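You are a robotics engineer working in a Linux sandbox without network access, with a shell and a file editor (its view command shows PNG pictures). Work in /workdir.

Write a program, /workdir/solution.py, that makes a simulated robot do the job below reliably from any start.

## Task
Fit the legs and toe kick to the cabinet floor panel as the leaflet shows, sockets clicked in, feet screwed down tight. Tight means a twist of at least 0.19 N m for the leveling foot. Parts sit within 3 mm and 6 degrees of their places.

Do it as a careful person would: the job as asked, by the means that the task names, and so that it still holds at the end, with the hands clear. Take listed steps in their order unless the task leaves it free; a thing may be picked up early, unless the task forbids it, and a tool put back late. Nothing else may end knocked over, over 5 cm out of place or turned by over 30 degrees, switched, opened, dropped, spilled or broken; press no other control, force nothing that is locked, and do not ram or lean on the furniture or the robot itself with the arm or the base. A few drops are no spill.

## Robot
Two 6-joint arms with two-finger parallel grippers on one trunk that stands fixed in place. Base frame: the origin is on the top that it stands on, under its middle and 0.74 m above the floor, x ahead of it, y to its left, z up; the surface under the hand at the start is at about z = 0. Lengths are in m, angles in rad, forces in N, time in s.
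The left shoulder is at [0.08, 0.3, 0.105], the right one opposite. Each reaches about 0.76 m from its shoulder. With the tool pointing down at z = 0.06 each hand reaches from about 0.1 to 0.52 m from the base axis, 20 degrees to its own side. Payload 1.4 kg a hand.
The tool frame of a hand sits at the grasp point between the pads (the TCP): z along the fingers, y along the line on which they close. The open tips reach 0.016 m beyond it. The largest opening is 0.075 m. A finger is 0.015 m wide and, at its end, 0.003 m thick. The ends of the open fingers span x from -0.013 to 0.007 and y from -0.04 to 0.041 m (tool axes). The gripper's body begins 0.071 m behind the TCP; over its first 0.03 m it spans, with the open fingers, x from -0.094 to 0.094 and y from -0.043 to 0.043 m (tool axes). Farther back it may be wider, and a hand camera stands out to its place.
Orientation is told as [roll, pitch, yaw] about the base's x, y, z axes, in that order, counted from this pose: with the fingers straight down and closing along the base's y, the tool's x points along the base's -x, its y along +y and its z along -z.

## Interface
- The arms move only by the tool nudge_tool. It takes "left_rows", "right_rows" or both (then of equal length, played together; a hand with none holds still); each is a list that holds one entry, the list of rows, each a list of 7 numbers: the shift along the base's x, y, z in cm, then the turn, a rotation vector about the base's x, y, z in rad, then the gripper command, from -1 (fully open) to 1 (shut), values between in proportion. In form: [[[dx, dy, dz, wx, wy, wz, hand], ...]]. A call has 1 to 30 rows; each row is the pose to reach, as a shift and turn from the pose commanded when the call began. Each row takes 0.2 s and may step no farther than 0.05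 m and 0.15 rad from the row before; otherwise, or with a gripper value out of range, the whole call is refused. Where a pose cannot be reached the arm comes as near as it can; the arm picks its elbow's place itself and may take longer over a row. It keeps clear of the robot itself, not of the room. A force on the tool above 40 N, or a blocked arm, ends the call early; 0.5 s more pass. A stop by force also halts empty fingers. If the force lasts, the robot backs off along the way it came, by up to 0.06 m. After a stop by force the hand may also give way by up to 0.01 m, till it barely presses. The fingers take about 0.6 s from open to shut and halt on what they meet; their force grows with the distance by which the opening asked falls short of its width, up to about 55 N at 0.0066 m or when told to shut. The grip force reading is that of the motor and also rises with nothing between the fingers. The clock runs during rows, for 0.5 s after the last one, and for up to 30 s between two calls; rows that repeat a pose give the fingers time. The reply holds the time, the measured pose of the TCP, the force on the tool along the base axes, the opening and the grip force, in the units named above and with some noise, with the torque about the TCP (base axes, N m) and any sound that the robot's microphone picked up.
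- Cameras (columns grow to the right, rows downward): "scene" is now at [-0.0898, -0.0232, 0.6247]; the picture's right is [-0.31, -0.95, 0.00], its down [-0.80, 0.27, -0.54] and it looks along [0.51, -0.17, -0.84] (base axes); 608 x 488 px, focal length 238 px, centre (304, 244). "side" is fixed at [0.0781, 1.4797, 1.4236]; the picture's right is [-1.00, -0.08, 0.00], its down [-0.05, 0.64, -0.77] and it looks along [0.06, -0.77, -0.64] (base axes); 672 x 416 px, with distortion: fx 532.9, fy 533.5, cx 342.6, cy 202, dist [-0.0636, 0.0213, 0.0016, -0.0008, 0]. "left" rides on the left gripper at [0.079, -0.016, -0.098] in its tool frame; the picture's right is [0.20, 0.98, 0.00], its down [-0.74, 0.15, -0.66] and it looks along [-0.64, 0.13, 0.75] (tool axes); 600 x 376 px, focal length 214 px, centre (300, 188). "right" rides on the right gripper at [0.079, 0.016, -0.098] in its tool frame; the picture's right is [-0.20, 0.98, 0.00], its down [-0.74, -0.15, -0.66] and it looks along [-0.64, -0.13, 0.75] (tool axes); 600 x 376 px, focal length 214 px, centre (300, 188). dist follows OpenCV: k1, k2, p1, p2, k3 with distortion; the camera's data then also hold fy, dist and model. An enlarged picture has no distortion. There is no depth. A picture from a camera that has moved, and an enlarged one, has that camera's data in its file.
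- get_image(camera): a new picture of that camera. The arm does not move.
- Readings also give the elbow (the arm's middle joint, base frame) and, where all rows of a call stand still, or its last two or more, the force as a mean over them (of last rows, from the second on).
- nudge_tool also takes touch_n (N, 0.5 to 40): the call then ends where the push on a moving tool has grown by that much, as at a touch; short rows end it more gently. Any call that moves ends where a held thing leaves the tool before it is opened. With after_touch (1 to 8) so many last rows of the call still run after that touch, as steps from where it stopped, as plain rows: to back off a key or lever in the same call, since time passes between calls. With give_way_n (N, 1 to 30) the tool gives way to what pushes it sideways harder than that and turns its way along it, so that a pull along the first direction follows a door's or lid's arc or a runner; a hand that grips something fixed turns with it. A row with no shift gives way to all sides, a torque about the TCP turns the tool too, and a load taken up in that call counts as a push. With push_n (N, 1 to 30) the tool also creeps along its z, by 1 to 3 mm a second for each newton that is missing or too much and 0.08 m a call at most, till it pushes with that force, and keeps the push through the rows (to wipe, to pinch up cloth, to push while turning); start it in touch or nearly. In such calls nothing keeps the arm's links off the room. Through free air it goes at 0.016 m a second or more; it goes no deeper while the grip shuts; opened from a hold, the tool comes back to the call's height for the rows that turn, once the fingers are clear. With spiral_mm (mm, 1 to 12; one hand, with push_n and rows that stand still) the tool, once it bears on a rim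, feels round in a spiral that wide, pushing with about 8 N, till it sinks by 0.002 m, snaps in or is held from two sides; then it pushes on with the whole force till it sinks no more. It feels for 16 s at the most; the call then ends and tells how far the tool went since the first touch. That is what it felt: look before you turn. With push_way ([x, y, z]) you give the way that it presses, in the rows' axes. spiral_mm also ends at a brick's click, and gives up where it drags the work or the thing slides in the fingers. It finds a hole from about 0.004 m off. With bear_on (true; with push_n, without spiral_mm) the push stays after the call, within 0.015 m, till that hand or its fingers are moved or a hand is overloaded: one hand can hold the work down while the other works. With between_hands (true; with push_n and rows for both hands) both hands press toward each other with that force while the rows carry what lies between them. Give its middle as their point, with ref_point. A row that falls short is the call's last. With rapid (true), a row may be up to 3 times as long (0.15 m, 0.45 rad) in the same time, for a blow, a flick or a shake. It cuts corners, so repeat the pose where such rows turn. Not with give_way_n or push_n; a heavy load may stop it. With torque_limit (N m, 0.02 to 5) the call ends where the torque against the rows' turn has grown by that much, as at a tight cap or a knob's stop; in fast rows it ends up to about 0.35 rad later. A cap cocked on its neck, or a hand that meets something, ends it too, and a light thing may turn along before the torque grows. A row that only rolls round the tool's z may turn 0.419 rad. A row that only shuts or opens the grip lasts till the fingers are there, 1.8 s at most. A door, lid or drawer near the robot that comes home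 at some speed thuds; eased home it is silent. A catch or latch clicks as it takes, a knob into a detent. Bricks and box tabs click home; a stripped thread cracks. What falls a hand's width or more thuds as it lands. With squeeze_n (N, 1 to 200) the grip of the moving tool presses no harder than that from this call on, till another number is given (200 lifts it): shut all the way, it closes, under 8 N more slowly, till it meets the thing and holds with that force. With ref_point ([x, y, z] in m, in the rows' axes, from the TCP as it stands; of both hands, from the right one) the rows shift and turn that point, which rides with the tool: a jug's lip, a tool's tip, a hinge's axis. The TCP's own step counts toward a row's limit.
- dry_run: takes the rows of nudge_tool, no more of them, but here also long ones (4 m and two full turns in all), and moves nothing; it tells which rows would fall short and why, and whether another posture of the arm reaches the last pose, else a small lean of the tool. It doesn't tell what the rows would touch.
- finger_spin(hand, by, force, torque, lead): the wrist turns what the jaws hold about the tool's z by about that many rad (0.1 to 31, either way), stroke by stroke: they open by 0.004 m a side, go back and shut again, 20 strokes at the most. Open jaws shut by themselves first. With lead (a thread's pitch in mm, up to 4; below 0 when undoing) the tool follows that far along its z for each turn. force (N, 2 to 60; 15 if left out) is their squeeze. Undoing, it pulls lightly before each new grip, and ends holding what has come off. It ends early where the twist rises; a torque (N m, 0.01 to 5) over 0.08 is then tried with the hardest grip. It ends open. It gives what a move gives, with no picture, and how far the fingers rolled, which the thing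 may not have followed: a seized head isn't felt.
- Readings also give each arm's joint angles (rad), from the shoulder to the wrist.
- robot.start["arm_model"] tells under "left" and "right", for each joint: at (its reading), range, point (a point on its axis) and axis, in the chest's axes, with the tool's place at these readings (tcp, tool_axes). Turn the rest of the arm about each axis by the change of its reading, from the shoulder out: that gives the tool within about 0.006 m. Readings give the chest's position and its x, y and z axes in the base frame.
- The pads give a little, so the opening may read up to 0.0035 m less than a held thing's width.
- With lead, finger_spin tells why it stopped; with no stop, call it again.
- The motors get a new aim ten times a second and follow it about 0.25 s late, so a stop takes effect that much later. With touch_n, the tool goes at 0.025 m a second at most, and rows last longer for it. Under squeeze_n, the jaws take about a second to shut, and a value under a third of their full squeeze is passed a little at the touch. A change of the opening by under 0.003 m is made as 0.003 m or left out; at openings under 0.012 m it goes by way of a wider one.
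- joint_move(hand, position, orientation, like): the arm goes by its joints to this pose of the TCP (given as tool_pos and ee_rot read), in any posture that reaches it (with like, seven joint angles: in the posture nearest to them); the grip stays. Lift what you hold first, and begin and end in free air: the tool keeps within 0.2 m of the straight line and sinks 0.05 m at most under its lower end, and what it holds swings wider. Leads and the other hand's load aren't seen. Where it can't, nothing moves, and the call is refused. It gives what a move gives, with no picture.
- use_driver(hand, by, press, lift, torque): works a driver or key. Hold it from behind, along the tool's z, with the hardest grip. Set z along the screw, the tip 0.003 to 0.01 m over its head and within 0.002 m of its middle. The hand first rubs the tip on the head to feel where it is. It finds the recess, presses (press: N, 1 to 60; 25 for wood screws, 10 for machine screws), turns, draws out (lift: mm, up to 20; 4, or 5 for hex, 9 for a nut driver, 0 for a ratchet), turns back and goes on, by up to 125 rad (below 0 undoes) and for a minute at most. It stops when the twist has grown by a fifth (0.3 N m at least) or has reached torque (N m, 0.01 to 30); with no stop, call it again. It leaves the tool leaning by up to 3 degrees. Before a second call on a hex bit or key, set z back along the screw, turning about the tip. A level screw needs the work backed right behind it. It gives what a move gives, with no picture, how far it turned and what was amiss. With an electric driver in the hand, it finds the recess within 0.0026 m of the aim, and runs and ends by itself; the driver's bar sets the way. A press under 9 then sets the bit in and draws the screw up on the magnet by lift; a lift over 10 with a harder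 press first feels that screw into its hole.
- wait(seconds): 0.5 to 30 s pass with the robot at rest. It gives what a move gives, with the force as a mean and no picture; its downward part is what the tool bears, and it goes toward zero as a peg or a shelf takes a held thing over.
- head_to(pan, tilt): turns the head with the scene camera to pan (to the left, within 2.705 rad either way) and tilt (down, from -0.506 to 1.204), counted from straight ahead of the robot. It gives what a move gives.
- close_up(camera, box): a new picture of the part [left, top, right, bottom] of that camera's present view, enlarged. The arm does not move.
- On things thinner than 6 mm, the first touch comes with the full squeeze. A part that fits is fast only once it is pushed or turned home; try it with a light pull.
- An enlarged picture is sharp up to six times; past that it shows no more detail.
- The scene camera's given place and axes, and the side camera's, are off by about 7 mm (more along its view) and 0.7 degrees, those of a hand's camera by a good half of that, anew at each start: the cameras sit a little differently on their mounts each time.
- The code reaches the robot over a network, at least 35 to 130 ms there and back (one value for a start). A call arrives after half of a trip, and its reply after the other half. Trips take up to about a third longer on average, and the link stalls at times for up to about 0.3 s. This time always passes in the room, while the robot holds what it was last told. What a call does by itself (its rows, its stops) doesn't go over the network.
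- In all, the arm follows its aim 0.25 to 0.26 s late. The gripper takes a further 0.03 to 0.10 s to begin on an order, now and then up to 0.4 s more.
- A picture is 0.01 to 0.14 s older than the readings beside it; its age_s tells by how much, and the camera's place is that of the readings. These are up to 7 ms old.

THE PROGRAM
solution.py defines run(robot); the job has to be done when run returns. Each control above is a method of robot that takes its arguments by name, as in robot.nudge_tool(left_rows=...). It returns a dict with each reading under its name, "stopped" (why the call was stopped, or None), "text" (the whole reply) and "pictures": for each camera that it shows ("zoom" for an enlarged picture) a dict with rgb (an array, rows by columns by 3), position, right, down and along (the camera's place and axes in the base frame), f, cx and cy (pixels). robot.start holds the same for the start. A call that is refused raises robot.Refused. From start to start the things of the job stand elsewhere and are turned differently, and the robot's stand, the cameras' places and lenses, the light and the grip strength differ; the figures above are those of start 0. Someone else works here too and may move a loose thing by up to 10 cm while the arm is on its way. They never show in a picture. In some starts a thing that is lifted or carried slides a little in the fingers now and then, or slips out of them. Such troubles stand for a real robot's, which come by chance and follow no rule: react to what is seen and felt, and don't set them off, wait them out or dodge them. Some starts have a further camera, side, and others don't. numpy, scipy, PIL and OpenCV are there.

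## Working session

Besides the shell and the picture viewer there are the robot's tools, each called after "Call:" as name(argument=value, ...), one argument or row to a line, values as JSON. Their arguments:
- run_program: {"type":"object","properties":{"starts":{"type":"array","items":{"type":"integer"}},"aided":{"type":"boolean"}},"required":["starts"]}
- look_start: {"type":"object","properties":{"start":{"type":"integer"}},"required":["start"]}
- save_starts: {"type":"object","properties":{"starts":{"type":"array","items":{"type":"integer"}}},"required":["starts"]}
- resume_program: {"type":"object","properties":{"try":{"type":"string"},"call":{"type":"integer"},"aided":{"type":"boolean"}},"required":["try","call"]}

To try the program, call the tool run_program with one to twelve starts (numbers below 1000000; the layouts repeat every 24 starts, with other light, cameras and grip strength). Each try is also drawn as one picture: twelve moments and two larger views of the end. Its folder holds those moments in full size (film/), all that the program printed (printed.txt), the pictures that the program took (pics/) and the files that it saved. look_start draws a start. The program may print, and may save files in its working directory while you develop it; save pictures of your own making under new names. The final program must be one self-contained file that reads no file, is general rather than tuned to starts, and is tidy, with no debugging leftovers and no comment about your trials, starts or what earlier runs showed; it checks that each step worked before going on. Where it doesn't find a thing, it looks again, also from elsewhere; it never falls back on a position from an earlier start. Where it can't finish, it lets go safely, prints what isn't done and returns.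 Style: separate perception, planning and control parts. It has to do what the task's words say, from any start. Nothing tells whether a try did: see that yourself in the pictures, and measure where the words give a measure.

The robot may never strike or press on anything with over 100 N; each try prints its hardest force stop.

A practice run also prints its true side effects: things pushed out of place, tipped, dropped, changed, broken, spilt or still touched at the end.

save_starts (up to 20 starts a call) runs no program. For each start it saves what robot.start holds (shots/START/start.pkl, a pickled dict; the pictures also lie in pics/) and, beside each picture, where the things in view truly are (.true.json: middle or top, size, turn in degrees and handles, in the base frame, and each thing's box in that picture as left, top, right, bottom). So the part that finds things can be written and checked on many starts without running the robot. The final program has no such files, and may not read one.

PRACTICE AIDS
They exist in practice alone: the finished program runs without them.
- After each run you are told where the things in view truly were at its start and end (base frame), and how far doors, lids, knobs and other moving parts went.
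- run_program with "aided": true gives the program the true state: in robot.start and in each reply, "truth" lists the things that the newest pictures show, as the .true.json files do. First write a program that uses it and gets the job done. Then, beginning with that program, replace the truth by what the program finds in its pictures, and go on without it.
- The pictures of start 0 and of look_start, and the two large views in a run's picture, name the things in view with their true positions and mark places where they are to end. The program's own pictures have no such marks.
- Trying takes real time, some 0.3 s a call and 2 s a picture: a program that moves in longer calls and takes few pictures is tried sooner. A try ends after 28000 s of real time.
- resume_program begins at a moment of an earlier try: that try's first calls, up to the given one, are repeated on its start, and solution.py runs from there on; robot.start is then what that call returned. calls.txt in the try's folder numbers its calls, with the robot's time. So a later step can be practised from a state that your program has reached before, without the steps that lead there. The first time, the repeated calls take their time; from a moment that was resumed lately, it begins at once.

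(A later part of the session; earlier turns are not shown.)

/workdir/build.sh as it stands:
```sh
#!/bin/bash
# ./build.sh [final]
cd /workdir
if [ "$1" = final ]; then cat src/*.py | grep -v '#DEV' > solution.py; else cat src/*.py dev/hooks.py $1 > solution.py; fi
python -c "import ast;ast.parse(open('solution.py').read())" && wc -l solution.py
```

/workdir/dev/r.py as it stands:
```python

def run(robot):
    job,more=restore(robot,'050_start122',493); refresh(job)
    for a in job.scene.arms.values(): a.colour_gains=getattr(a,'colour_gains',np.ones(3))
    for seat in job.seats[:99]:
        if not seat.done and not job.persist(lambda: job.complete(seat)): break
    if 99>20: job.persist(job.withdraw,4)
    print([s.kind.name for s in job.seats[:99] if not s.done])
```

```bash
cd /workdir; cat src/65_grips.py src/70_control.py
```

```text
# ======================================================================================
# Planning: grips and hand-overs
# ======================================================================================

GRIP_STEP = 10 * DEG
LEANS = np.arange(-40, 41, 10) * DEG


def jaw_opening(kind):
    return min(MAX_OPENING, kind.width + (0.016 if kind is CLIP else 0.024))


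def grips_on(kind):
    """Tool poses in the part's frame, by turn about its axis and by lean, and what each costs in itself."""
    turns = np.array([-90, 90]) * DEG if kind is BOARD else np.arange(0, 2 * np.pi - 1e-6, GRIP_STEP)
    leaning = pose(rot(np.outer(LEANS, Y)) @ TOOL_DOWN) @ shift(*-PAD)
    grips = shift(z=kind.grip_height) @ spin(turns)[:, None] @ leaning
    spheres = hand_spheres(kind.width + 0.004)
    gaps = (kind.shape.distance(apply(grips, spheres[:, :3])) - spheres[:, 3]).min(axis=-1)
    if kind is CLIP:
        spheres = np.vstack([hand_spheres(opening) for opening in np.linspace(kind.width, jaw_opening(kind), 4)])
        slot = Shape(kind.shape.solids[1:])
        gaps = np.minimum(gaps, (slot.distance(apply(grips, spheres[:, :3])) - spheres[:, 3]).min(axis=-1) - 5 * MM)
    return grips, np.where(gaps > 0, (LEANS / (25 * DEG)) ** 2, np.inf)


GRIPS = {kind: grips_on(kind) for kind in KINDS if kind.width}


def pose_costs(space, tools, rise, committed=False):
    """How awkward it is to come straight down to each of these tool poses; infinite if it can't be done.

    A hand that is committed to its grip may use the reserve that was planned in.
    """
    least_slack, least_gap = (0.02, -4 * MM) if committed else (0.06, 1 * MM)
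    flat = tools.reshape(-1, 4, 4)
    postures = space.arm.postures(raised(flat, np.array([[0], [0.5], [1]]) * rise))
    slack = space.arm.chain.slack(postures).min(axis=0)
    refused = remoteness(postures[0], space.refusals)
    costs, reached = np.full(len(flat), np.inf), (slack > least_slack) & (refused > 0.08)
    if reached.any():
        gaps = space.clearances(postures[:, reached].reshape(-1, 6)).reshape(3, reached.sum(), -1).min(axis=0)
        cramped = np.sum(np.maximum(0, 1 - gaps / 0.02) ** 2, axis=1)
        strained = np.maximum(0, 1 - slack[reached] / 0.45) ** 2 + np.maximum(0, 1 - refused[reached] / 0.4)
        effort = remoteness(postures[2, reached], space.arm.angles)
        costs[reached] = np.where(gaps.min(axis=1) > least_gap, 4 * cramped + 3 * strained + 0.5 * effort, np.inf)
    return costs.reshape(tools.shape[:-2])


def is_hidden(space, tools, point):
    """For each tool pose, whether something stands between the hand's camera and the point."""
    eyes = (tools @ space.arm.mount.value)[..., None, :3, 3]
    line = (point + np.linspace(0.1, 0.8, 12)[:, None] * (eyes - point)).reshape(-1, 12, 3)
    gaps = [space.gap(shape, frame, line, np.zeros(12)) for shape, frame in space.bodies]
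    return (np.min(gaps, axis=0) < 4 * MM).reshape(tools.shape[:-2])


def grip_costs(scene, hand, thing, frame, any_turn=False):
    """The cost of each grip on a part at this pose; with any_turn, at the best of the poses that look the same."""
    kind, (grips, _) = thing.kind, GRIPS[thing.kind]
    space = Space(scene, hand, jaw_opening(kind), but=[thing], alone=True)
    costs = pose_costs(space, frame @ grips, kind.rise) + scene.random.uniform(0, scene.whim, grips.shape[:2])
    if any_turn:
        stride = int(round(kind.period / (2 * np.pi) * len(grips)))
        costs = np.min([np.roll(costs, k, axis=0) for k in range(0, len(grips), stride)], axis=0)
        return costs if thing.spin_known or kind is CLIP else (costs + np.minimum(costs, 20).mean(axis=0)) / 2
    return costs + 2.5 * is_hidden(space, raised(frame @ grips, kind.rise), apply(frame, kind.shape.middle)[0])


class Carry:
    """One hand takes a part with this grip and brings it to the goal: its seat if final, else a stop on the way."""

    def __init__(self, hand, thing, grip, goal, cost, final):
        self.hand, self.thing, self.grip, self.goal, self.cost, self.final = hand, thing, grip, goal, cost, final
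        self.tools = [goal @ grip] if thing.held else [thing.frame @ grip, goal @ grip]
        self.pushes = [0] * (len(self.tools) - 1) + [thing.kind.forces[0] if final else 0]


def cheapest(plans):
    return min((plan for plan in plans if plan and np.isfinite(plan.cost)), key=lambda plan: plan.cost, default=None)


def best_grip(kind, costs):
    grips, own = GRIPS[kind]
    return grips.reshape(-1, 4, 4)[np.argmin(costs + own)], np.min(costs + own)


def plan_arrival(scene, hand, thing, grip, goals, final, cost=0.0):
    """The carry to the handiest of these goals, with any turn that leaves the part looking the same."""
    goals = np.reshape(goals, (-1, 1, 4, 4)) @ spin(np.arange(0, 2 * np.pi - 1e-6, thing.kind.period))
    space = Space(scene, hand, jaw_opening(thing.kind), but=[thing], alone=True)
    costs = pose_costs(space, goals @ grip, thing.kind.rise, committed=thing.held)
    if np.isfinite(costs).any():
        return Carry(hand, thing, grip, goals.reshape(-1, 4, 4)[costs.argmin()], cost, final)
    return None


def plan_carry(scene, hand, thing, goal, final=True):
    if thing.held:
        return plan_arrival(scene, hand, thing, inverse(thing.pose.value), goal, final)
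    costs = grip_costs(scene, hand, thing, thing.frame)
    if np.isfinite(costs).any():
        grip, cost = best_grip(thing.kind, costs + grip_costs(scene, hand, thing, goal, any_turn=True))
        return cheapest([plan_arrival(scene, hand, thing, grip, goal, final, cost)])
    return None


def free_spots(scene, thing, hands):
    """Places on the table or the panel where a part can stand clear of all else, the handiest first."""
    spots = np.array(list(itertools.product(np.arange(0.1, 0.5, 0.02), np.arange(-0.5, 0.5, 0.02), [0.0])))
    on_panel = apply(inverse(scene.panel.frame), spots)
    over = np.all(abs(on_panel[:, :2]) < (0.12 - 0.03, 0.19 - 0.03), axis=1)
    over &= length(on_panel[:, None, :2] - HOLES).min(axis=1) > 0.055
    spots[over, 2] = PANEL_TOP
    bodies = scene.bodies(but=[thing]) + [(MAST, pose())] + [(ARM_BASE, arm.base.value) for arm in scene.arms.values()]
    room = np.min([np.where(over & (shape is PANEL.shape), 1.0, shape.distance(apply(inverse(frame), spots + 0.01 * Z)))
                   for shape, frame in bodies], axis=0)
    reach = np.max([length(spots[:, :2] - scene.arms[hand].chain.base) for hand in hands], axis=0)
    order = np.argsort(np.maximum(reach, 0.3) - np.minimum(room, 0.09))
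    return apart([shift(*spot) for spot in spots[order][room[order] > 0.055][:150]], 0.035)


def plan_hand_over(scene, thing, goal):
    """A carry to a stop from which a hand, most often the other one, can take the part on to the goal."""
    own = GRIPS[thing.kind][1]
    takes = {hand: grip_costs(scene, hand, thing, thing.frame) for hand in HANDS}
    gives = {hand: grip_costs(scene, hand, thing, goal, any_turn=True) + own for hand in HANDS}
    options = []
    for first, second in itertools.product(HANDS, HANDS):
        if np.isinf(takes[first]).all() or np.isinf(gives[second]).all():
            continue
        for spot in free_spots(scene, thing, (first, second))[:4]:
            puts, retakes = (grip_costs(scene, hand, thing, spot) for hand in (first, second))
            for k in range(len(own)):
                onward = (np.roll(retakes, -k, axis=0) + gives[second]).min()
                stop = spot @ spin(2 * np.pi * k / len(own))
                grip, cost = best_grip(thing.kind, takes[first] + np.roll(puts, -k, axis=0))
                both = 3 + max(cost, onward) + 0.3 * min(cost, onward)
                options.append(Carry(first, thing, grip, stop, both, final=False))
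    return cheapest(options)


class Drag:
    """Shut fingers reach into a clip's ring with this grip, and slide it along the run to where it has more room."""

    OPENING = 0.012

    def __init__(self, hand, thing, grip, run, cost):
        self.hand, self.thing, self.grip, self.run, self.cost = hand, thing, grip, run, cost
        self.tools, self.pushes = [thing.frame @ grip, shift(*run) @ thing.frame @ grip], [0, 0]


def plan_drag(scene, clip):
    tips = pose(rot(np.outer(LEANS[abs(LEANS) < 25 * DEG], Y)) @ TOOL_DOWN) @ shift(z=-FINGER_TIP)
    grips = (shift(z=0.011) @ spin(np.arange(0, 360, 20) * DEG)[:, None] @ tips).reshape(-1, 4, 4)
    skin, others, options = apply(clip.frame, clip.shape.skin()), scene.bodies(but=[clip]), []
    for hand, run in itertools.product(HANDS, ring(0.045, 0, 12)):
        swept = skin + np.linspace(0, 1, 5)[:, None, None] * run
        gaps = np.array([shape.distance(apply(inverse(frame), swept)).min(axis=1) for shape, frame in others])
        if np.all(gaps > np.minimum(gaps[:, :1], 0.01) - 1 * MM):
            space, tools = Space(scene, hand, Drag.OPENING, but=[clip], alone=True), clip.frame @ grips
            costs = sum(pose_costs(space, shift(*at) @ tools, CLIP.rise) for at in (0 * run, run))
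            costs += 3 * (1 - abs(grips[:, 2, 2])) / 0.06 + 10 * np.sum(np.maximum(0, 1 - gaps[:, -1] / 0.06) ** 2)
            options.append(Drag(hand, clip, grips[costs.argmin()], run, costs.min()))
    return cheapest(options)


def is_hemmed_in(scene, thing):
    costs = [best_grip(thing.kind, grip_costs(scene, hand, thing, thing.frame))[1] for hand in HANDS]
    return min(costs) > 7 + scene.whim


def plan_fitting(scene, things, goal):
    """The best first carry, or drag, for bringing one of these parts to the goal."""
    if all(thing.kind is CLIP and is_hemmed_in(scene, thing) for thing in things):
        drag = cheapest(plan_drag(scene, thing) for thing in things)
        if drag:
            return drag
    direct = cheapest(plan_carry(scene, hand, thing, goal) for hand in HANDS for thing in things)
    if direct and direct.cost < 11:
        return direct
    nearest = sorted(things, key=lambda thing: length(thing.frame[:3, 3] - goal[:3, 3]))
    hand_overs = filter(None, (plan_hand_over(scene, thing, goal) for thing in nearest if thing.kind is not BOARD))
    return cheapest([direct, next(hand_overs, None)])


def plan_putting_down(scene, hand, thing):
    """A carry that takes a held part, gripped as it is, to a free spot."""
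    stops = np.array(free_spots(scene, thing, [hand])[:12])[:, None] @ spin(np.arange(0, thing.kind.period, 20 * DEG))
    return plan_arrival(scene, hand, thing, inverse(thing.pose.value), stops, final=False)


class Strokes:
    """A hand screws a foot down by turning through these grips, again and again."""

    def __init__(self, hand, foot, grips, cost):
        self.hand, self.grip, self.sweep, self.cost = hand, grips[0], (len(grips) - 1) * GRIP_STEP, cost
        self.tools, self.pushes = foot @ grips[[0, len(grips) // 2, -1]], [0, 0, 0]


def plan_strokes(scene, foot):
    grips, own = GRIPS[FOOT]
    frame, options = foot.frame @ shift(z=-THREAD_LENGTH), []
    for hand in HANDS:
        space = Space(scene, hand, MAX_OPENING, but=[foot], alone=True)
        costs = pose_costs(space, frame @ grips, THREAD_LENGTH + 0.02) + own
        for first, leaning in np.argwhere(np.isfinite(costs)):
            turns = (first - np.arange(len(grips))) % len(grips)
            turns = turns[:np.isinf(costs[turns, leaning]).argmax()]
            for count in range(4, len(turns) + 1):
                cost = np.sum(0.3 * costs[turns[:count], leaning] / count) + 60 / count
                options.append(Strokes(hand, frame, grips[turns[:count], leaning], cost))
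    return cheapest(options)


# ======================================================================================
# Control: one arm
# ======================================================================================

USUAL_TRAIL = np.r_[3 * MM * Z, 0, 0, 0]
TRAIL_STEP = np.repeat([8 * MM, 1.5 * DEG], 3)


class Arm:
    """Moves one arm.  Its joints are springs with friction: they trail their aims, and push as far as these lead."""

    STIFFNESS = np.array([80, 80, 80, 10, 10, 10])
    SHAKE = np.outer([1, 0, -0.8, 0, 0.6, 0, -0.4, 0], [0.010, 0, 0, 0, 0.018, 0.016])

    def __init__(self, robot, scene, hand):
        self.robot, self.scene, self.hand, self.model = robot, scene, hand, scene.arms[hand]
        self.chain, self.aim = self.model.chain, self.model.angles
        self.grip, self.load, self.heard, self.adrift = -1.0, None, "", False
        self.trail, self.twist = USUAL_TRAIL, 0.0

    def take(self, reply):
        rotation = Rotation.from_euler("xyz", reply[self.hand + "_ee_rot"]).as_matrix() @ TOOL_DOWN
        self.model.read(self.chain.backward(pose(rotation, reply[self.hand + "_tool_pos"])))
        self.model.opening, self.twist = reply[self.hand + "_width"], reply[self.hand + "_ft_torque"][2]
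        self.heard += " ".join(line for line in reply["text"].splitlines() if line.startswith("heard"))
        self.reply = reply  #DEV

    def rows(self, aims):
        steps = difference(self.chain.forward(aims), self.chain.forward(self.aim)) * np.repeat([100, 1], 3)
        return {self.hand + "_rows": [np.c_[steps, np.full(len(steps), self.grip)].tolist()]}

    def can_reach(self, tool, rise, force):
        """Asks the robot, where the hand gets near its body, whether it will come down to this pose and push there."""
        postures = self.model.postures(raised(tool, np.array([0, -0.02, rise])))
        postures = np.vstack([postures, self.pushing(tool, 1.1 * force)]) if force else postures
        space = Space(self.scene, self.hand, MAX_OPENING, alone=True)
        for posture in postures[space.own_gap(*arm_spheres(self.model, postures, space.on_tool)) < 0.025]:
            if "no clear posture" in self.robot.dry_run(**self.rows(np.linspace(self.aim, posture, 9)[1:]))["text"]:
                self.scene.refusals[self.hand].append(postures[0])
                note("REFUSED", self.hand, tool[:3, 3], postures[0])  #DEV
                return False
        return True

    def send(self, aims, grip=None):
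        """Plays a row for each aim, and more where the step to it is too long."""
        aims, self.grip = self.spaced(aims, 0.045, at_least=1), self.grip if grip is None else grip
        for batch in np.array_split(aims, 1 + (len(aims) - 1) // 30):
            reply = self.robot.nudge_tool(**self.rows(batch))
            self.take(reply)
            note_move(self, None)  #DEV
            short = re.search(r"out of reach.*?\(row (\d+): (.*?);", reply["text"])
            if reply["stopped"]:
                self.aim, self.adrift = self.model.angles, True
                raise Stopped(reply["stopped"])
            if short:
                self.aim, self.adrift = np.vstack([self.aim, batch])[int(short[1]) - 1:][:2].mean(axis=0), True
                self.scene.refusals[self.hand].append(self.model.angles)
                raise Stopped(short[2])
            self.aim = batch[-1]

    def anchor(self):
        """Rows count from the pose last commanded.  After a stop that is unknown, so this commands one outright."""
        angles, tool = self.model.angles, self.chain.forward(self.model.angles)
        orientation = Rotation.from_matrix(tool[:3, :3] @ TOOL_DOWN).as_euler("xyz")
        with contextlib.suppress(self.robot.Refused):
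            self.take(self.robot.joint_move(hand=self.hand, position=tool[:3, 3].tolist(),
                                            orientation=orientation.tolist(), like=np.insert(angles, 2, 0.0).tolist()))
            self.aim, self.adrift = angles, False
            note_move(self, "ANCHOR")  #DEV

    def spaced(self, aims, pace, at_least=0):
        """Aims along straight moves of the joints through these, with the tool going at most so far in a row."""
        fine = np.vstack([self.aim] + [np.linspace(a, b, 9)[1:] for a, b in zip([self.aim, *aims], aims)])
        tools = self.chain.forward(fine)
        steps = difference(tools[1:], tools[:-1])
        rows = np.maximum(length(steps[:, :3]) / pace, length(steps[:, 3:]) / 0.135).reshape(-1, 8) + 1e-9
        if at_least:
            rows *= np.ceil(rows.sum(axis=1, keepdims=True)) / rows.sum(axis=1, keepdims=True)
        rows = np.r_[0, np.cumsum(rows)]
        marks = np.linspace(0, rows[-1], 1 + max(1, int(np.ceil(rows[-1] - 1e-6))))[1:]
        return np.transpose([np.interp(marks, rows, joint) for joint in fine.T])

    def postures(self, tools):
        postures = self.model.postures(tools)
        if not np.isfinite(postures).all() or self.chain.slack(postures).min() < -0.1:
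            raise Setback("out of reach")
        return postures

    def travel(self, goal, extra=(), opening=None):
        """Goes round the obstacles to a posture."""
        space = Space(self.scene, self.hand, max(self.model.opening, opening or 0), self.load, extra=extra, slide=SLIDE)
        for via in space.path(goal, self.scene.random):
            self.send(self.spaced([via], 0.035), None if opening is None else grip_command(opening))
        if self.adrift:
            self.anchor()

    def move(self, tool, pace=0.015):
        """Moves the tool straight to a pose."""
        start = self.model.frame
        step = difference(tool, start)
        shares = np.linspace(0, 1, 2 + int(length(step[:3]) / 0.015 + length(step[3:]) / 0.2))[1:]
        self.send(self.spaced(self.postures(nudged(start, np.outer(shares, step))), pace))

    def rise(self, height):
        self.move(raised(self.model.frame, height))

    def get_clear(self):
        """Rises, as far as the arm can, till the hand and its load are off everything."""
        heights = np.arange(0, 0.081, 0.008)
        postures = self.model.postures(raised(self.model.frame, heights))
        gaps = Space(self.scene, self.hand, self.model.opening, self.load, alone=True).clearances(postures).min(axis=1)
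        reachable = np.minimum.accumulate(self.chain.slack(postures)) > 0
        best = np.argmax(np.minimum(gaps, 0.012) * reachable + reachable + (gaps < 0.012) * 0.01 * heights)
        if best:
            self.rise(heights[best] + 2 * MM)

    def descend(self, tool, height=0.02, free=True):
        """Comes straight down on a pose from so high above it, and returns by how much it missed.

        A fading shake at the top frees the joints that hardly turn on the way down.  If the way is free, how far
        the tool trails is learnt for the next time.
        """
        aimed = nudged(tool, -self.trail)
        way = self.postures(raised(aimed, np.linspace(height, 0, 2 + int(height / 0.008))))
        below = (aimed[2, 3] + height - self.model.frame[2, 3]) > 0.008
        lift = [self.postures(raised(self.model.frame, 0.008))] if below else []
        self.send(np.vstack([*lift, way[0], way[0] + self.SHAKE, way[1:]]))
        miss = difference(self.model.frame, tool)
        learnt = free * np.clip(np.repeat([0.7, 0.5], 3) * miss, -TRAIL_STEP, TRAIL_STEP)
        self.trail = np.clip(self.trail + learnt, -2 * TRAIL_STEP, 2 * TRAIL_STEP)
        return miss

    def lower(self, tool):
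        """Carries a downward stroke on to a pose."""
        heights = np.linspace(self.model.frame[2, 3] - tool[2, 3], 0, 5)[1:]
        self.send(self.postures(raised(nudged(tool, -self.trail), heights)))

    def pushing(self, tools, force, sideways=np.zeros(3)):
        """Aims at which the tool, held at these poses, pushes down with this force and so much sideways."""
        postures = self.postures(tools)
        tool, axes, joints = self.chain.frames(postures)
        levers = np.cross(axes, apply(tool, [self.load.pose.value[:3, 3] if self.load else PAD]) - joints)
        push = sideways - np.multiply.outer(force, Z)
        return postures + (levers @ push[..., None])[..., 0] / self.STIFFNESS

    def holds(self, kind):
        return -5 * MM < self.model.opening - kind.width < 2.5 * MM

    def set_grip(self, command):
        self.send(np.array([self.aim] * 2), command)

    def look(self, zoom_on=None):
        """A picture from this hand's camera; enlarged, if points in the room are given to zoom on."""
        if zoom_on is None:
            return View(self.scene, self.hand, self.robot.get_image(camera=self.hand)["pictures"][self.hand])
        whole = self.robot.start["pictures"][self.hand]
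        size = np.array(whole["rgb"].shape[1::-1])
        points = apply(inverse(self.model.frame @ self.model.mount.value), zoom_on)
        pixels = points[:, :2] / points[:, 2:] * whole["f"] + (whole["cx"], whole["cy"])
        half = size / 2 * np.clip(((np.ptp(pixels, axis=0) + 20) / size).max(), 0.3, 1.0)
        middle = np.clip((pixels.min(axis=0) + pixels.max(axis=0)) / 2, half, size - half)
        box = np.r_[middle - half, middle + half].astype(int).tolist()
        return View(self.scene, self.hand, self.robot.close_up(camera=self.hand, box=box)["pictures"]["zoom"])


def grip_command(opening):
    return float(np.clip(1 - 2 * opening / MAX_OPENING, -1, 1))
```

```bash
cd /workdir; cat src/75_joints.py src/20_parts.py
```

```text
# ======================================================================================
# Control: making the joints
# ======================================================================================

JOLT = variances(0.3 * MM, 0.3 * MM, 0, 0, 0, 0.1 * DEG)


class Joint:
    """Puts the part that an arm holds over a seat into it."""

    BEATS = np.arange(24)
    SWELL = np.r_[np.linspace(0.2, 1, 20), 0.8, 0.4, 0, 0]
    CIRCLING = np.c_[np.cos(1.05 * BEATS), np.sin(1.05 * BEATS), 0 * BEATS]
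    STIR = 2.6 * SWELL[:, None] * CIRCLING
    WAG = 2.5 * DEG * np.outer(SWELL * np.sin(0.65 * BEATS), Z)
    ROCK = 2.5 * DEG * SWELL[::-1, None] * CIRCLING

    def __init__(self, arm, seat, turn, look):
        self.arm, self.part, self.seat, self.turn, self.look = arm, arm.load, seat, turn, look

    @property
    def home(self):
        return self.arm.scene.panel.frame @ self.seat.on_panel @ self.turn

    @property
    def height(self):
        return self.part.frame[2, 3] - self.home[2, 3]

    @property
    def offset(self):
        return (self.part.frame[:3, 3] - self.home[:3, 3]) * (1, 1, 0)

    @property
    def sunk(self):
        note("   at", 1e3 * difference(self.part.frame, raised(self.home, self.seat.depth)))  #DEV
        return self.seat.depth - self.height

    def tool(self, height, offset=np.zeros(3), turn=np.zeros(3)):
        """The tool's poses with the part so high over its place, and shifted and turned."""
        steps = np.broadcast_arrays(offset + np.multiply.outer(height, Z), turn)
        return nudged(self.home, np.concatenate(steps, axis=-1)) @ inverse(self.part.pose.value)

    def rehearse(self):
        """Makes the downward stroke just short of the rim till the arm hits its mark, and looks from there."""
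        for _ in range(3):
            miss = self.arm.descend(self.tool(self.seat.depth + 6 * MM))
            if length(miss[:2]) < 1.1 * MM and abs(miss[2]) < 1.5 * MM:
                break
        self.look()

    def stir(self, offset, force):
        self.arm.send(self.arm.pushing(self.tool(self.height - 1 * MM, offset, self.WAG), force, self.STIR))
        self.arm.scene.panel.loosen(4 * JOLT)

    def enter(self, aside):
        """Sets the part on the opening and, unless it sinks in at once, stirs it about there under a light push."""
        arm = self.arm
        arm.descend(self.tool(self.seat.depth - self.seat.lead_in, aside), self.seat.lead_in + 0.02, free=False)
        arm.scene.panel.loosen(JOLT)
        if self.sunk < 4.8 * MM:
            heights = self.height - np.array([0, 1, 2, 2]) * MM
            arm.send(arm.pushing(self.tool(heights, self.offset), np.array([3, 5, 5, 5])))
        if self.sunk < 3.8 * MM:
            self.stir(aside, 5.0)
        return self.sunk > 2.4 * MM

    def line_up(self):
        """The clips leave the board free along its length: it is eased up and down till it is right there too."""
        for _ in range(4):
            if abs(self.offset @ self.home[:3, 1]) > 0.8 * MM and self.height < 6 * MM:
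                self.arm.descend(self.tool(3 * MM), 0.010)
                self.arm.lower(self.tool(0.0))
                note("   lined up", 1e3 * self.offset)  #DEV

    def press(self, force):
        arm = self.arm
        arm.heard = ""
        with contextlib.suppress(Stopped):
            arm.lower(self.tool(0.0))
            arm.send(arm.pushing(self.tool(np.zeros(8)), force * np.array([2, 4, 6, 7, 8, 8, 8, 8]) / 8))
            note("   true", true_near(self.part.kind, self.home[:3, 3]))  #DEV
            if "snap" in arm.heard:  # it may have clicked in askew, so it is rocked flat
                arm.send(arm.pushing(self.tool(0.0, turn=self.ROCK), 0.8 * force))
            note("   true", true_near(self.part.kind, self.home[:3, 3]))  #DEV
            arm.send(arm.pushing(self.tool(np.zeros(3)), force * np.array([3, 2, 1]) / 4))
        arm.send(arm.postures(self.tool(np.zeros(2), self.offset)))
        note("   pushed", force, 1e3 * difference(self.part.frame, self.home), arm.heard)  #DEV

    def push_home(self):
        """Pushes the part ever harder, as long as it is in its opening.  Returns whether it went home."""
        for force in self.part.kind.forces:
            self.press(force)
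            if "snap" in self.arm.heard if self.seat.clicks else self.height < 3.5 * MM:
                return True
            self.look()
            if length(self.offset * self.seat.guided) > 3 * MM or self.sunk < 2 * MM:
                break
            if self.height < 1.3 * MM and lean(self.part.frame) < 3 * DEG:
                return True
            self.stir(np.zeros(3), 6.0)
        return False

    def make(self):
        for attempt in range(5):
            self.rehearse()
            if self.enter(attempt * 0.35 * MM * (spin(2.4 * attempt) @ np.r_[X, 0])[:3]) and self.push_home():
                return self.line_up() if self.part.kind is BOARD else None
            self.arm.rise(self.sunk + 0.012)
            if self.arm.adrift:
                self.arm.anchor()
            self.look()
        raise DeadEnd(f"the {self.part.kind.name} doesn't go in")


class Thread:
    """Screws a foot down its stud stroke by stroke, in short steps near the end, till the wrist feels it tight."""

    TIGHT = 0.28
    GAP = 0.072

    def __init__(self, arm, foot, strokes):
        self.arm, self.foot, self.grip, self.sweep = arm, foot, strokes.grip, strokes.sweep
        self.running, self.strained = [0.12], 0.0

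    @property
    def height(self):
        return self.foot.pose.value[2, 3] - (FLANGE_TOP + POST_SHOULDER)

    def tools(self, angles):
        """The tool's poses so far into a stroke."""
        upright = pose(self.arm.scene.panel.frame[:3, :3], self.foot.frame[:3, 3])
        return upright @ spin(-angles) @ self.grip

    def turn(self, start, end):
        """Turns the gripped foot on, and returns by how much the twist exceeds that of a running thread."""
        angles = np.linspace(start, end, 1 + int(np.ceil((end - start) / 0.13)))[1:]
        self.arm.send(self.arm.pushing(raised(self.tools(angles), -angles * THREAD_PITCH / (2 * np.pi)), 2.0))
        excess = self.arm.twist - np.median(self.running)
        if excess < 0.1:
            self.running.append(self.arm.twist)
        self.strained = self.strained + end - start if excess > 0.7 * self.TIGHT else 0.0
        note("   turned", round(end, 2), "h %.1f" % (1e3 * self.height), self.arm.twist, round(excess, 2), self.arm.heard)  #DEV
        return excess

    def stroke(self):
        """Returns the angle that the foot was turned by, and whether it is tight."""
        far = self.height - self.sweep * THREAD_PITCH / (2 * np.pi) > 1.5 * MM
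        angle, step = 0.0, self.sweep if far else 0.2
        while angle < self.sweep - 1e-6:
            start, angle = angle, min(self.sweep, angle + step)
            needed = self.TIGHT if self.strained else 1.3 * self.TIGHT  # one reading alone may be noise
            excess = self.turn(start, angle)
            if excess > needed or self.strained > 0.5:
                return angle, True
            step = float(np.clip(self.TIGHT + 0.03 - excess, 0.06, 0.2))
        return angle, False

    def tighten(self):
        arm = self.arm
        for _ in range(int(45 / self.sweep)):
            arm.set_grip(1.0)
            if not arm.holds(FOOT):
                raise Setback("the fingers missed the foot")
            angle, tight = self.stroke()
            arm.send(arm.postures(self.tools(np.array([angle] * 2))), grip_command(self.GAP))
            self.foot.pose.value = raised(self.foot.pose.value, -angle * THREAD_PITCH / (2 * np.pi))
            self.foot.loosen(variances(0.2 * MM, 0.2 * MM, 0.7 * MM, 0, 0, 0))
            arm.scene.panel.loosen(JOLT)
            arm.send(arm.spaced(arm.postures(self.tools(np.linspace(angle, 0, 9))), 0.035))
            arm.look().track_all()
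            note("   foot", tight, 1e3 * self.height)  #DEV
            if tight and self.height < 3 * MM:
                return
            if tight:
                raise Setback("the foot jams before it is down")
        raise Setback("the foot doesn't get tight")


# ======================================================================================
# The parts, the fixtures and the gripper.  A part's origin is the middle of its underside.
# ======================================================================================

PANEL_TOP = 0.018
HOLES = [(0.055, 0.135), (0.055, -0.135), (-0.075, 0.135), (-0.075, -0.135)]  # kick side first
SOCKET_SPIGOT, SOCKET_FLANGE_TOP, SOCKET_HEIGHT = 0.010, 0.014, 0.038
BARREL = SOCKET_HEIGHT - SOCKET_FLANGE_TOP
FLANGE_TOP = PANEL_TOP + SOCKET_FLANGE_TOP - SOCKET_SPIGOT  # of a fitted socket, over the table
CLIP_SLOT, CLIP_FLOOR, CLIP_HEIGHT = 0.0438, 0.003, 0.030
POST_SPIGOT, POST_SHOULDER, POST_HEIGHT = 0.025, 0.082, 0.106
FOOT_HUB, FOOT_HEIGHT = 0.028, 0.040
THREAD_LENGTH, THREAD_PITCH = 0.009, 0.003
BOARD_LENGTH, BOARD_THICKNESS, BOARD_HEIGHT = 0.380, 0.012, 0.076
FIXTURE_FLOOR = 0.004
BOARD_PLAY = 15 * DEG  # how far the board can tip in its stands
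SHEET_RISE = np.array([0.149, 0.0, 0.262])
FINGER_TIP = 0.019
PAD = np.array([-0.003, 0.0, 0.006])


def turned_shape(steps, rims, extra_edges=(), extra_solids=()):
    """A stack of cylinders (radius, low, high) with visible rims (radius, height)."""
    cylinders = [Cylinder(*step) for step in steps]
    edges = [circle_edge(radius, z, int(12 + 1200 * radius)) for radius, z in rims]
    return Shape(cylinders + list(extra_solids), edges + list(extra_edges), cylinders)


def socket_shapes():
    steps = [(0.0165, 0, SOCKET_SPIGOT), (0.027, SOCKET_SPIGOT, SOCKET_FLANGE_TOP),
             (0.020, SOCKET_FLANGE_TOP, SOCKET_HEIGHT)]
    rims = [(0.0163, 0), (0.027, 0.0098), (0.027, 0.0138), (0.0201, 0.0138), (0.0201, SOCKET_HEIGHT)]
    bore = loop_edge(ring(0.0143, SOCKET_HEIGHT, 6), 2.5 * MM)
    return turned_shape(steps, rims, [bore]), turned_shape(steps, rims)


def clip_shapes():
    steps, rims = [(0.0245, 0, 0.022)], [(0.0245, 0), (0.0245, 0.022), (0.0206, 0.022)]
    near, far, wall, half = 0.0335, 0.053, 0.003, 0.016
    solids = [Box(0.02, near, -0.008, 0.008, 0, 0.022), Box(near, far, -half, half, 0, CLIP_FLOOR),
              Box(near, near + wall, -half, half, 0, 0.029), Box(far - wall, far, -half, half, 0, 0.029)]
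    edges = [line_edge((x, -half, z), (x, half, z), 3 * MM)
             for x, z in [(near, CLIP_HEIGHT), (far, CLIP_HEIGHT), (far, 0), (far - wall, CLIP_FLOOR)]]
    for side in (-1, 1):
        edges += [line_edge((x, side * half, CLIP_FLOOR), (x, side * half, 0.026))
                  for x in (near, near + wall, far - wall, far)]
        edges += [line_edge((near, side * half, 0), (far, side * half, 0)),
                  line_edge((0.025, side * 0.008, 0.022), (near, side * 0.008, 0.022))]
    return turned_shape(steps, rims, edges, solids), turned_shape(steps, rims)


def post_shapes():
    steps = [(0.018, POST_SPIGOT, POST_SHOULDER - MM), (0.0057, POST_SHOULDER, POST_HEIGHT - MM)]
    rims = [(0.018, 0.0252), (0.018, POST_SHOULDER - MM), (0.017, POST_SHOULDER), (0.0049, POST_HEIGHT)]
    corners = ring(0.0139, 0.0, 6)
    spigot = [loop_edge(corners, 2.5 * MM)] + [line_edge(c, c + 0.02 * Z, 3 * MM) for c in corners]
    whole = turned_shape(steps, rims, spigot, [Cylinder(0.0119, 0, POST_SPIGOT)])
    return whole, turned_shape(steps, rims)


def foot_shapes():
    shape = turned_shape([(0.018, 0, FOOT_HUB), (0.027, FOOT_HUB, FOOT_HEIGHT - 1.5 * MM)],
                         [(0.0178, 0), (0.027, FOOT_HUB), (0.0261, FOOT_HEIGHT)])
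    return shape, shape


def board_shapes():
    box = Box(-BOARD_THICKNESS / 2, BOARD_THICKNESS / 2, -BOARD_LENGTH / 2, BOARD_LENGTH / 2, 0, BOARD_HEIGHT)
    shape = Shape([box], [box.edges()])
    return shape, shape


def panel_shapes():
    box = Box(-0.12, 0.12, -0.19, 0.19, 0, PANEL_TOP)
    label = loop_edge(rectangle(0.0992, 0.119, -0.1, 0.1, PANEL_TOP))
    holes = [circle_edge(0.0173, PANEL_TOP, 36, hole) for hole in HOLES]
    return Shape([box], [loop_edge(box.corners[4:]), label] + holes), Shape([box], [label])


def leaflet_shapes():
    """The leaflet's stand; its origin is the middle of the sheet's lower edge and it leans toward +x."""
    sheet = 0.002 * Z + np.outer([-0.21, 0.21, 0.21, -0.21], Y) + np.outer([0, 0, 1, 1], SHEET_RISE)
    shape = Shape([Solid(np.vstack([sheet, rectangle(0.002, 0.19, -0.21, 0.21, 0)]))], [loop_edge(sheet, 6 * MM)])
    return shape, shape


class Kind:
    """What is known of a sort of part.

    The probe is the share of its shape that looks the same however the part is turned; the period is the turn
    after which all of it does.  It is gripped across this width and at this height; rise is how far the hand
    keeps above it, or it above its seat, to be clear.  It is pushed home with one of the forces after the other.
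    """

    def __init__(self, name, shapes, count, period, width=None, grip_height=None, rise=0.045, forces=(12, 20)):
        self.name, self.count, self.period = name, count, period
        self.shape, self.probe = shapes
        self.width, self.grip_height, self.rise, self.forces = width, grip_height, rise, forces


SOCKET = Kind("leg socket", socket_shapes(), 4, np.pi / 3, 0.040, 0.032, forces=(28, 33, 37))
CLIP = Kind("kick board clip", clip_shapes(), 2, 2 * np.pi, 0.049, 0.017)
POST = Kind("leg post", post_shapes(), 4, np.pi / 3, 0.036, 0.066, rise=0.065)
FOOT = Kind("leveling foot", foot_shapes(), 4, 10 * DEG, 0.054, 0.034, rise=0.038, forces=(7, 12))
BOARD = Kind("toe kick board", board_shapes(), 1, np.pi, BOARD_THICKNESS, 0.055, forces=(8, 12))
PANEL = Kind("floor panel", panel_shapes(), 1, 2 * np.pi)
LEAFLET = Kind("leaflet", leaflet_shapes(), 1, 2 * np.pi)
KINDS = (PANEL, BOARD, LEAFLET, SOCKET, CLIP, POST, FOOT)

STANDS = {POST: Shape([Cylinder(0.044, -FIXTURE_FLOOR, 0.016)]),
          BOARD: Shape([Box(-0.027, 0.027, y - 0.03, y + 0.03, -FIXTURE_FLOOR, 0.02) for y in (-0.12, 0.12)])}
MAST = Shape([Cylinder(0.055, 0, 0.1), Cylinder(0.04, 0.1, 0.6)])
ARM_BASE = Shape([Cylinder(0.055, -0.1, 0.15), Box(-0.044, 0.044, -0.107, 0.107, -0.1, 0.03)])
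TABLE = Shape([Box(-1, 1, -1, 1, -0.1, 0)])
SURROUNDINGS = Shape([Box(-1, 1, -1, -0.74, 0, 1), Box(-1, 1, 0.74, 1, 0, 1), Box(-1, -0.2, -1, 1, 0, 1)])
UNSEEN = Shape([Box(-1, 1, -1, 1, -1, 0.12)])

BOARD_END = Box(-BOARD_THICKNESS / 2, BOARD_THICKNESS / 2, BOARD_LENGTH / 2 - 0.04, BOARD_LENGTH / 2, 0, BOARD_HEIGHT)

FINGER_TINT = np.array([1.1, 1.0, 0.88])  # their grey in the workshop's warm light
FINGER_SECTIONS = [(FINGER_TIP, -0.004, 0.003), (-0.008, -0.029, 0.007), (-0.033, -0.05, 0.017),
                   (-0.05, -0.071, 0.024), (-0.071, -0.089, 0.024)]  # height, back edge, thickness
FINGER_OUTLINE = np.array([(-28.6, 0.7, -9.4), (-5.7, -0.1, 15.1), (5.0, 1.9, 18.8), (5.1, 7.6, -12.3),
                           (5.5, 22.1, -47.6)]) * MM


def finger_shape(side):
    """The finger on the tool's +y or -y side, with the origin on its pad."""
    cuts = [rectangle(back, 0.006, 0, side * thickness, z) for z, back, thickness in FINGER_SECTIONS]
    return Shape([Solid(np.vstack(pair)) for pair in zip(cuts, cuts[1:])])


def finger_edges(opening, eye):
    """The outlines of both fingers as the hand's camera sees them, in the tool's axes about the eye."""
    edges = []
    for side in (-1, 1):
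        outline = FINGER_OUTLINE * (1, side, 1) + side * opening / 2 * Y - eye
        outline = outline if side * outline[0, 1] > 4 * MM else outline[2:]
        edges += [line_edge(a, b, 2 * MM) for a, b in zip(outline, outline[1:])]
    return Shape([], edges)


def finger_patches(opening):
    """Points in the tool's frame on the faces of both fingers that the hand's camera sees."""
    heights = np.linspace(-0.02, -0.045, 8)
    front = [(0.0055, 0.003 - share * (0.3 * z + 0.004), z) for z in heights for share in (0, 0.5, 1)]
    inner = [(x, 0, z) for z in heights for x in (0, -0.007, -0.014)]
    return np.vstack([np.multiply(front + inner, (1, side, 1)) + side * opening / 2 * Y for side in (-1, 1)])


def hand_spheres(opening):
    """Centres in the tool's frame and radii of spheres that fill the fingers, the gripper's body and the camera."""
    finger = [(0.016, 0.0025, (-0.003, 0.004)), (0.006, 0.003, (-0.011, 0.003)),
              (-0.004, 0.004, (-0.02, -0.009, 0.002)), (-0.017, 0.006, (-0.029, -0.015, 0.0)),
              (-0.033, 0.0095, (-0.04, -0.022, -0.004)), (-0.052, 0.013, (-0.056, -0.034, -0.007)),
              (-0.065, 0.011, (-0.08,))]
    camera = [(0.083, -0.105), (0.055, -0.125), (0.02, -0.135)]
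    spheres = [(x, side * (opening / 2 + 0.9 * r), z, r) for z, r, xs in finger for x in xs for side in (-1, 1)]
    spheres += [(x, y, -0.087, 0.023) for x in (-0.073, -0.044, -0.015) for y in (-0.027, 0, 0.027)]
    spheres += [(-0.044, 0, z, 0.036) for z in (-0.12, -0.15, -0.18)]
    spheres += [(x, y, z, 0.021) for x, z in camera for y in (-0.014, 0.014)]
    return np.array(spheres)


FINGERS = {side: finger_shape(side) for side in (-1, 1)}
PALM = Shape([Box(-0.094, 0.007, -0.05, 0.05, -0.11, -0.062)])
```

```bash
cd /workdir; cat show.sh; echo; cat dev/v.py; echo; cat dev/mkr.sh; ls runs/053_start137 runs/053_start137/pics | head -30; grep -n "checkpoint\|SETBACK" runs/053_start137/out.txt | head -40
```

```text
#!/bin/bash
grep -vE "${2:-track}" runs/$1/out.txt | sed "s/'name': //; s/'size': \[[^]]*\], //; s/move left/L/; s/move right/R/; s/'foot_top_z'/z/; s/the force on the tool changed by as m.*asked//;s/  */ /g" | cut -c1-${3:-260}

import sys; from ld import *
L=load(sys.argv[1]); ns=[int(a) for a in sys.argv[3:]]
P=[(e[0],list(e[3]['pictures'].values())[0]['rgb']) for e in L if e[1] in('get_image','close_up') and (not ns or e[0] in ns)]
c=int(sys.argv[2]); mont([p[1] for p in P],c,scale=min(1,2.7/c),labels=[p[0] for p in P])

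#!/bin/bash
# mkr.sh RUN CALL NSEATS
cat > /workdir/dev/r.py <<F

def run(robot):
    job,more=restore(robot,'$1',$2); refresh(job)
    for a in job.scene.arms.values(): a.colour_gains=getattr(a,'colour_gains',np.ones(3))
    for seat in job.seats[:${3:-99}]:
        if not seat.done and not job.persist(lambda: job.complete(seat)): break
    if ${3:-99}>20: job.persist(job.withdraw,4)
    print([s.kind.name for s in job.seats[:${3:-99}] if not s.done])
F
cd /workdir; ./build.sh dev/r.py
runs/053_start137:
calls.txt
ck_0.pkl
ck_104.pkl
ck_171.pkl
ck_202.pkl
ck_242.pkl
ck_365.pkl
ck_377.pkl
ck_407.pkl
ck_42.pkl
ck_441.pkl
ck_476.pkl
ck_512.pkl
ck_549.pkl
ck_588.pkl
ck_623.pkl
ck_64.pkl
ck_658.pkl
ck_693.pkl
ck_728.pkl
ck_763.pkl
film
film.png
log.pkl
out.txt
pics
printed.txt
solution.py

3:[0 0s] checkpoint 0 []
50:[42 88s] checkpoint 42 []
222:[64 189s] checkpoint 64 []
289:[104 292s] checkpoint 104 []
408:[171 473s] checkpoint 171 []
467:[202 553s] checkpoint 202 []
525:[242 632s] checkpoint 242 []
761:[364 990s] SETBACK the kick board clip doesn't go in 
763:[365 991s] checkpoint 365 []
777:[377 1013s] SETBACK the kick board clip is not where it was 
778:[377 1013s] checkpoint 377 []
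834:[407 1080s] checkpoint 407 []
949:[441 1151s] SETBACK the kick board clip can't be found 
950:[441 1151s] checkpoint 441 []
1065:[476 1217s] SETBACK the kick board clip can't be found 
1066:[476 1217s] checkpoint 476 []
1187:[512 1284s] SETBACK the kick board clip can't be found 
1188:[512 1284s] checkpoint 512 []
1300:[549 1351s] SETBACK the kick board clip can't be found 
1301:[549 1351s] checkpoint 549 []
1411:[588 1428s] SETBACK the kick board clip can't be found 
1412:[588 1428s] checkpoint 588 []
1522:[623 1497s] SETBACK the kick board clip can't be found 
1523:[623 1497s] checkpoint 623 []
1624:[658 1558s] SETBACK the kick board clip can't be found 
1625:[658 1558s] checkpoint 658 []
1736:[693 1621s] SETBACK the kick board clip can't be found 
1737:[693 1621s] checkpoint 693 []
1852:[728 1696s] SETBACK the kick board clip can't be found 
1853:[728 1696s] checkpoint 728 []
1960:[763 1771s] SETBACK the kick board clip can't be found 
1961:[763 1771s] checkpoint 763 []
```

```bash
cd /workdir; cat src/60_planning.py
```

```text
# ======================================================================================
# Planning: free space, paths and viewpoints
# ======================================================================================

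FAR = 0.05
TRAVEL_MARGIN = 0.018
SLIDE = 0.018  # how far a load may slide down in the fingers unnoticed
JOINT_WEIGHTS = np.array([1.0, 1.0, 1.0, 0.5, 0.5, 0.3])
WRIST = 9


def remoteness(postures, others):
    """How far each posture is from the nearest of the others."""
    return np.min(length((postures[:, None] - np.reshape(others, (-1, 6))) * JOINT_WEIGHTS), axis=1, initial=np.inf)


def link_spheres(joints):
    """Spheres along the upper arm, the forearm and, from the index WRIST on, the wrist."""
    spans = [(1, 2, (0.15, 0.4, 0.7, 1.0), 0.04), (2, 3, (0.2, 0.4, 0.6, 0.8, 1.0), 0.04), (3, 4, (0.5, 1.0), 0.04)]
    centres = [(1 - t) * joints[..., a, :] + t * joints[..., b, :] for a, b, ts, _ in spans for t in ts]
    return np.stack(centres, axis=-2), np.array([radius for _, _, ts, radius in spans for _ in ts])


def arm_spheres(arm, postures, on_tool):
    tools, joints = arm.frames(postures)
    centres, radii = link_spheres(joints)
    return np.concatenate([centres, apply(tools, on_tool[:, :3])], axis=-2), np.r_[radii, on_tool[:, 3]]


class Space:
    """The room that one arm has, with its fingers this far apart and perhaps with a load in them."""

    def __init__(self, scene, hand, opening, load=None, but=(), extra=(), alone=False, slide=0.0):
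        self.arm, self.on_tool, self.refusals = scene.arms[hand], hand_spheres(opening), scene.refusals[hand]
        if load:
            skin = load.shape.skin()
            skin = apply(load.pose.value, np.vstack([skin, skin[skin[:, 2] < 0.015] - slide * Z]))
            self.on_tool = np.vstack([self.on_tool, np.c_[skin, np.zeros(len(skin))]])
        self.bodies = [(shape, pose()) for shape in (TABLE, SURROUNDINGS, MAST)] + list(extra)
        self.bodies += scene.bodies(but=[load, *but])
        self.bases = [arm.base.value for arm in scene.arms.values()]
        other = next(arm for arm in scene.arms.values() if arm is not self.arm)
        self.other = None if alone else arm_spheres(other, other.angles, hand_spheres(other.opening)[-24:])

    def clearances(self, postures):
        """For each posture, the gap to each body, counted up to FAR."""
        centres, radii = arm_spheres(self.arm, postures, self.on_tool)
        gaps = [self.gap(shape, frame, centres[:, 1:], radii[1:]) for shape, frame in self.bodies]
        gaps.append(self.own_gap(centres, radii))
        if self.other:
            gaps.append(self.sphere_gap(centres, radii, self.other[0][None], self.other[1] + 0.01))
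        return np.minimum(np.transpose(gaps), FAR)

    def own_gap(self, centres, radii):
        """The gap from the hand to the arms' bases and to its upper arm."""
        gaps = [self.gap(ARM_BASE, frame, centres[:, WRIST:], radii[WRIST:]) for frame in self.bases]
        gaps.append(self.sphere_gap(centres[:, WRIST + 2:], radii[WRIST + 2:], centres[:, :3], radii[:3]))
        return np.min(gaps, axis=0)

    @staticmethod
    def gap(shape, frame, centres, radii):
        near = length(centres - apply(frame, shape.middle)) < shape.radius + radii + FAR
        gaps = np.full(near.shape, FAR + radii.max())
        if near.any():
            gaps[near] = shape.distance(apply(inverse(frame), centres[near]))
        return (gaps - radii).min(axis=1)

    @staticmethod
    def sphere_gap(centres, radii, others, other_radii):
        gaps = [length(centres - others[:, k:k + 1]) - radii - radius for k, radius in enumerate(other_radii)]
        return np.min(gaps, axis=(0, 2))

    def path(self, goal, random):
        """Postures that lead from the present one to the goal, by straight moves of the joints."""
        ends = np.array([self.arm.angles, goal])
        end_gaps, end_tools = self.clearances(ends), self.arm.frames(ends)[0]

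        def free(postures, margin):
            away = length(self.arm.frames(postures)[0][:, None, :3, 3] - end_tools[:, :3, 3])
            needed = np.minimum(margin, (end_gaps - 1.5 * MM + 0.15 * away[..., None]).min(axis=1))
            return np.all(self.clearances(postures) >= needed, axis=1)

        def free_between(a, b, margin):
            return free(np.linspace(a, b, 3 + int(length((b - a) * JOINT_WEIGHTS) / 0.03)), margin).all()

        if free_between(*ends, TRAVEL_MARGIN):
            return [goal]
        for margin, count in ((TRAVEL_MARGIN, 400), (TRAVEL_MARGIN, 1500), (0.6 * TRAVEL_MARGIN, 3000)):
            nodes = self.detours(ends, count, random)
            nodes = np.vstack([ends, nodes[free(nodes, margin + 3 * MM)][:250]])
            route = shortest_route(nodes, lambda a, b: free_between(a, b, margin))
            if route:
                return route
        raise Setback("no free path")

    def detours(self, ends, count, random):
        """Reachable postures scattered round the straight way, mostly above it."""
        between = ends[0] + np.clip(random.uniform(-0.2, 1.2, (count, 1)), 0, 1) * (ends[1] - ends[0])
        tools = self.arm.frames(between)[0]
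        scatter = random.normal(size=(count, 6)) * (0.07, 0.07, 0.05, 0.2, 0.2, 0.5) + (0, 0, 0.05, 0, 0, 0)
        scatter *= random.uniform(0.3, 1.3, (count, 1))
        postures = self.arm.postures(pose(rot(scatter[:, 3:]) @ tools[:, :3, :3], tools[:, :3, 3] + scatter[:, :3]))
        return postures[(self.arm.chain.slack(postures) > 0.08) & (remoteness(postures, self.refusals) > 0.2)]


def shortest_route(nodes, is_free):
    """A chain of short links from the first node to the second, with its corners cut where they can be.

    Only the links that it would use are tested; nodes whose links turn out blocked are shunned ever more.
    """
    costs = length((nodes[:, None] - nodes) * JOINT_WEIGHTS) ** 2.5 + 0.02
    link_is_free = functools.cache(lambda a, b: is_free(nodes[a], nodes[b]))
    for _ in range(400):
        before = dijkstra(costs, indices=0, return_predecessors=True)[1]
        if before[1] < 0:
            break
        route = [1]
        while route[0]:
            route.insert(0, before[route[0]])
        blocked = [link for link in zip(route, route[1:]) if not link_is_free(*link)]
        for link in blocked:
            costs[link] = costs[link[::-1]] = np.inf
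            costs[:, link] *= 1.3
        if not blocked:
            kept = [0]
            while kept[-1] != 1:
                kept.append(next(node for node in route[::-1] if link_is_free(kept[-1], node)))
            return list(nodes[kept[1:]])
    return None


def tool_over(arm, bearing, reach, height, tilt=0.0, roll=0.0):
    """Tool poses in polar terms about the arm's base; the tilt leans the fingers outward."""
    place = pose(rot(-np.multiply.outer(tilt, Y)), np.multiply.outer(reach, X) + np.multiply.outer(height, Z))
    return arm.stand @ spin(bearing) @ place @ spin(roll) @ pose(TOOL_DOWN)


def viewpoints(scene, hand):
    """Free postures high over the table, not leaning far back, drawn at random; and the camera's poses there."""
    arm = scene.arms[hand]
    draws = scene.random.uniform((-1.9, 0.12, 0.15, -0.1, -1.7), (1.9, 0.33, 0.26, 0.7, 1.7), (900, 5))
    postures = arm.postures(tool_over(arm, *draws.T))
    postures = postures[(arm.chain.slack(postures) > 0.1) & (postures[:, 1] > -0.5)]
    postures = postures[remoteness(postures, scene.refusals[hand]) > 0.2]
    space = Space(scene, hand, MAX_OPENING, extra=[(UNSEEN, pose())], alone=True)
    postures = postures[space.clearances(postures).min(axis=1) > TRAVEL_MARGIN]
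    return postures, arm.frames(postures)[0] @ arm.mount.value


def in_plain_view(picture, points):
    """Which of these points, in the camera's frame, lie well inside the picture and away from the fingers."""
    columns, rows = np.moveaxis(picture.pixels(points) / picture.size, -1, 0)
    return picture.shows(points, 25) & ((rows < 0.42) | (abs(columns - 0.5) > 0.3) & (rows < 0.7))


def viewpoints_on_cells(scene, hand, picture, wanted):
    """Postures from which the hand's camera shows much of the wanted cells, each with its worth."""
    arm, (postures, cameras) = scene.arms[hand], viewpoints(scene, hand)
    points = apply(inverse(cameras), CELLS + 0.025 * Z)
    steep = length(CELLS[:, :2] - cameras[:, None, :2, 3]) < 1.5 * cameras[:, None, 2, 3]
    sharp = np.clip((0.5 - length(points)) / 0.12, 0, 1)
    novelty = np.clip(remoteness(postures, scene.viewpoints[hand]), 0.1, 0.6)
    effort = (1 + 0.15 * remoteness(postures, arm.angles)) / novelty
    likely = np.argsort(-((in_plain_view(picture, points) * steep * sharp) @ wanted) / effort)[:12]
    return [((scene.cells_in_sight(arm, cameras[k], picture) > 0.9) * sharp[k] @ wanted / effort[k], hand, postures[k])
            for k in likely]


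def viewpoints_on_end(scene, hand, picture, end):
    """Postures from which the hand's camera shows this end of the board from the side, each with its worth.

    A fitted post in the same picture adds to it, since it ties the picture to the panel.
    """
    def worth(k):
        shown = EdgeFit(picture, None, scene.blockers(arm, cameras[k], scene.board)).unblocked(points[k])
        legs = [len(EdgeFit(picture, POST.probe, scene.blockers(arm, cameras[k], post))
                    .edges(inverse(cameras[k]) @ post.frame, most=90)) for post in posts]
        return worths[k] * shown.mean() ** 2 * (25 + max(legs, default=0))

    arm, (postures, cameras) = scene.arms[hand], viewpoints(scene, hand)
    upright = apply(end, np.linspace(BOARD_END.high, BOARD_END.high * (1, 1, 0.2), 8))
    posts = [post for post in scene.all(POST) if post.fitted and length(post.frame[:3, 3] - upright[-1]) < 0.12]
    points, sights = apply(inverse(cameras), upright), upright.mean(axis=0) - cameras[:, :3, 3]
    worths = in_plain_view(picture, points).all(axis=1) * np.sqrt(abs(sights @ end[:3, 0])) / length(sights) ** 2
    worths *= length(np.cross(sights, end[:3, 1])) / length(sights) / (1 + 0.1 * remoteness(postures, arm.angles))
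    return [(worth(k), hand, postures[k]) for k in np.argsort(-worths)[:20] if worths[k]]
```

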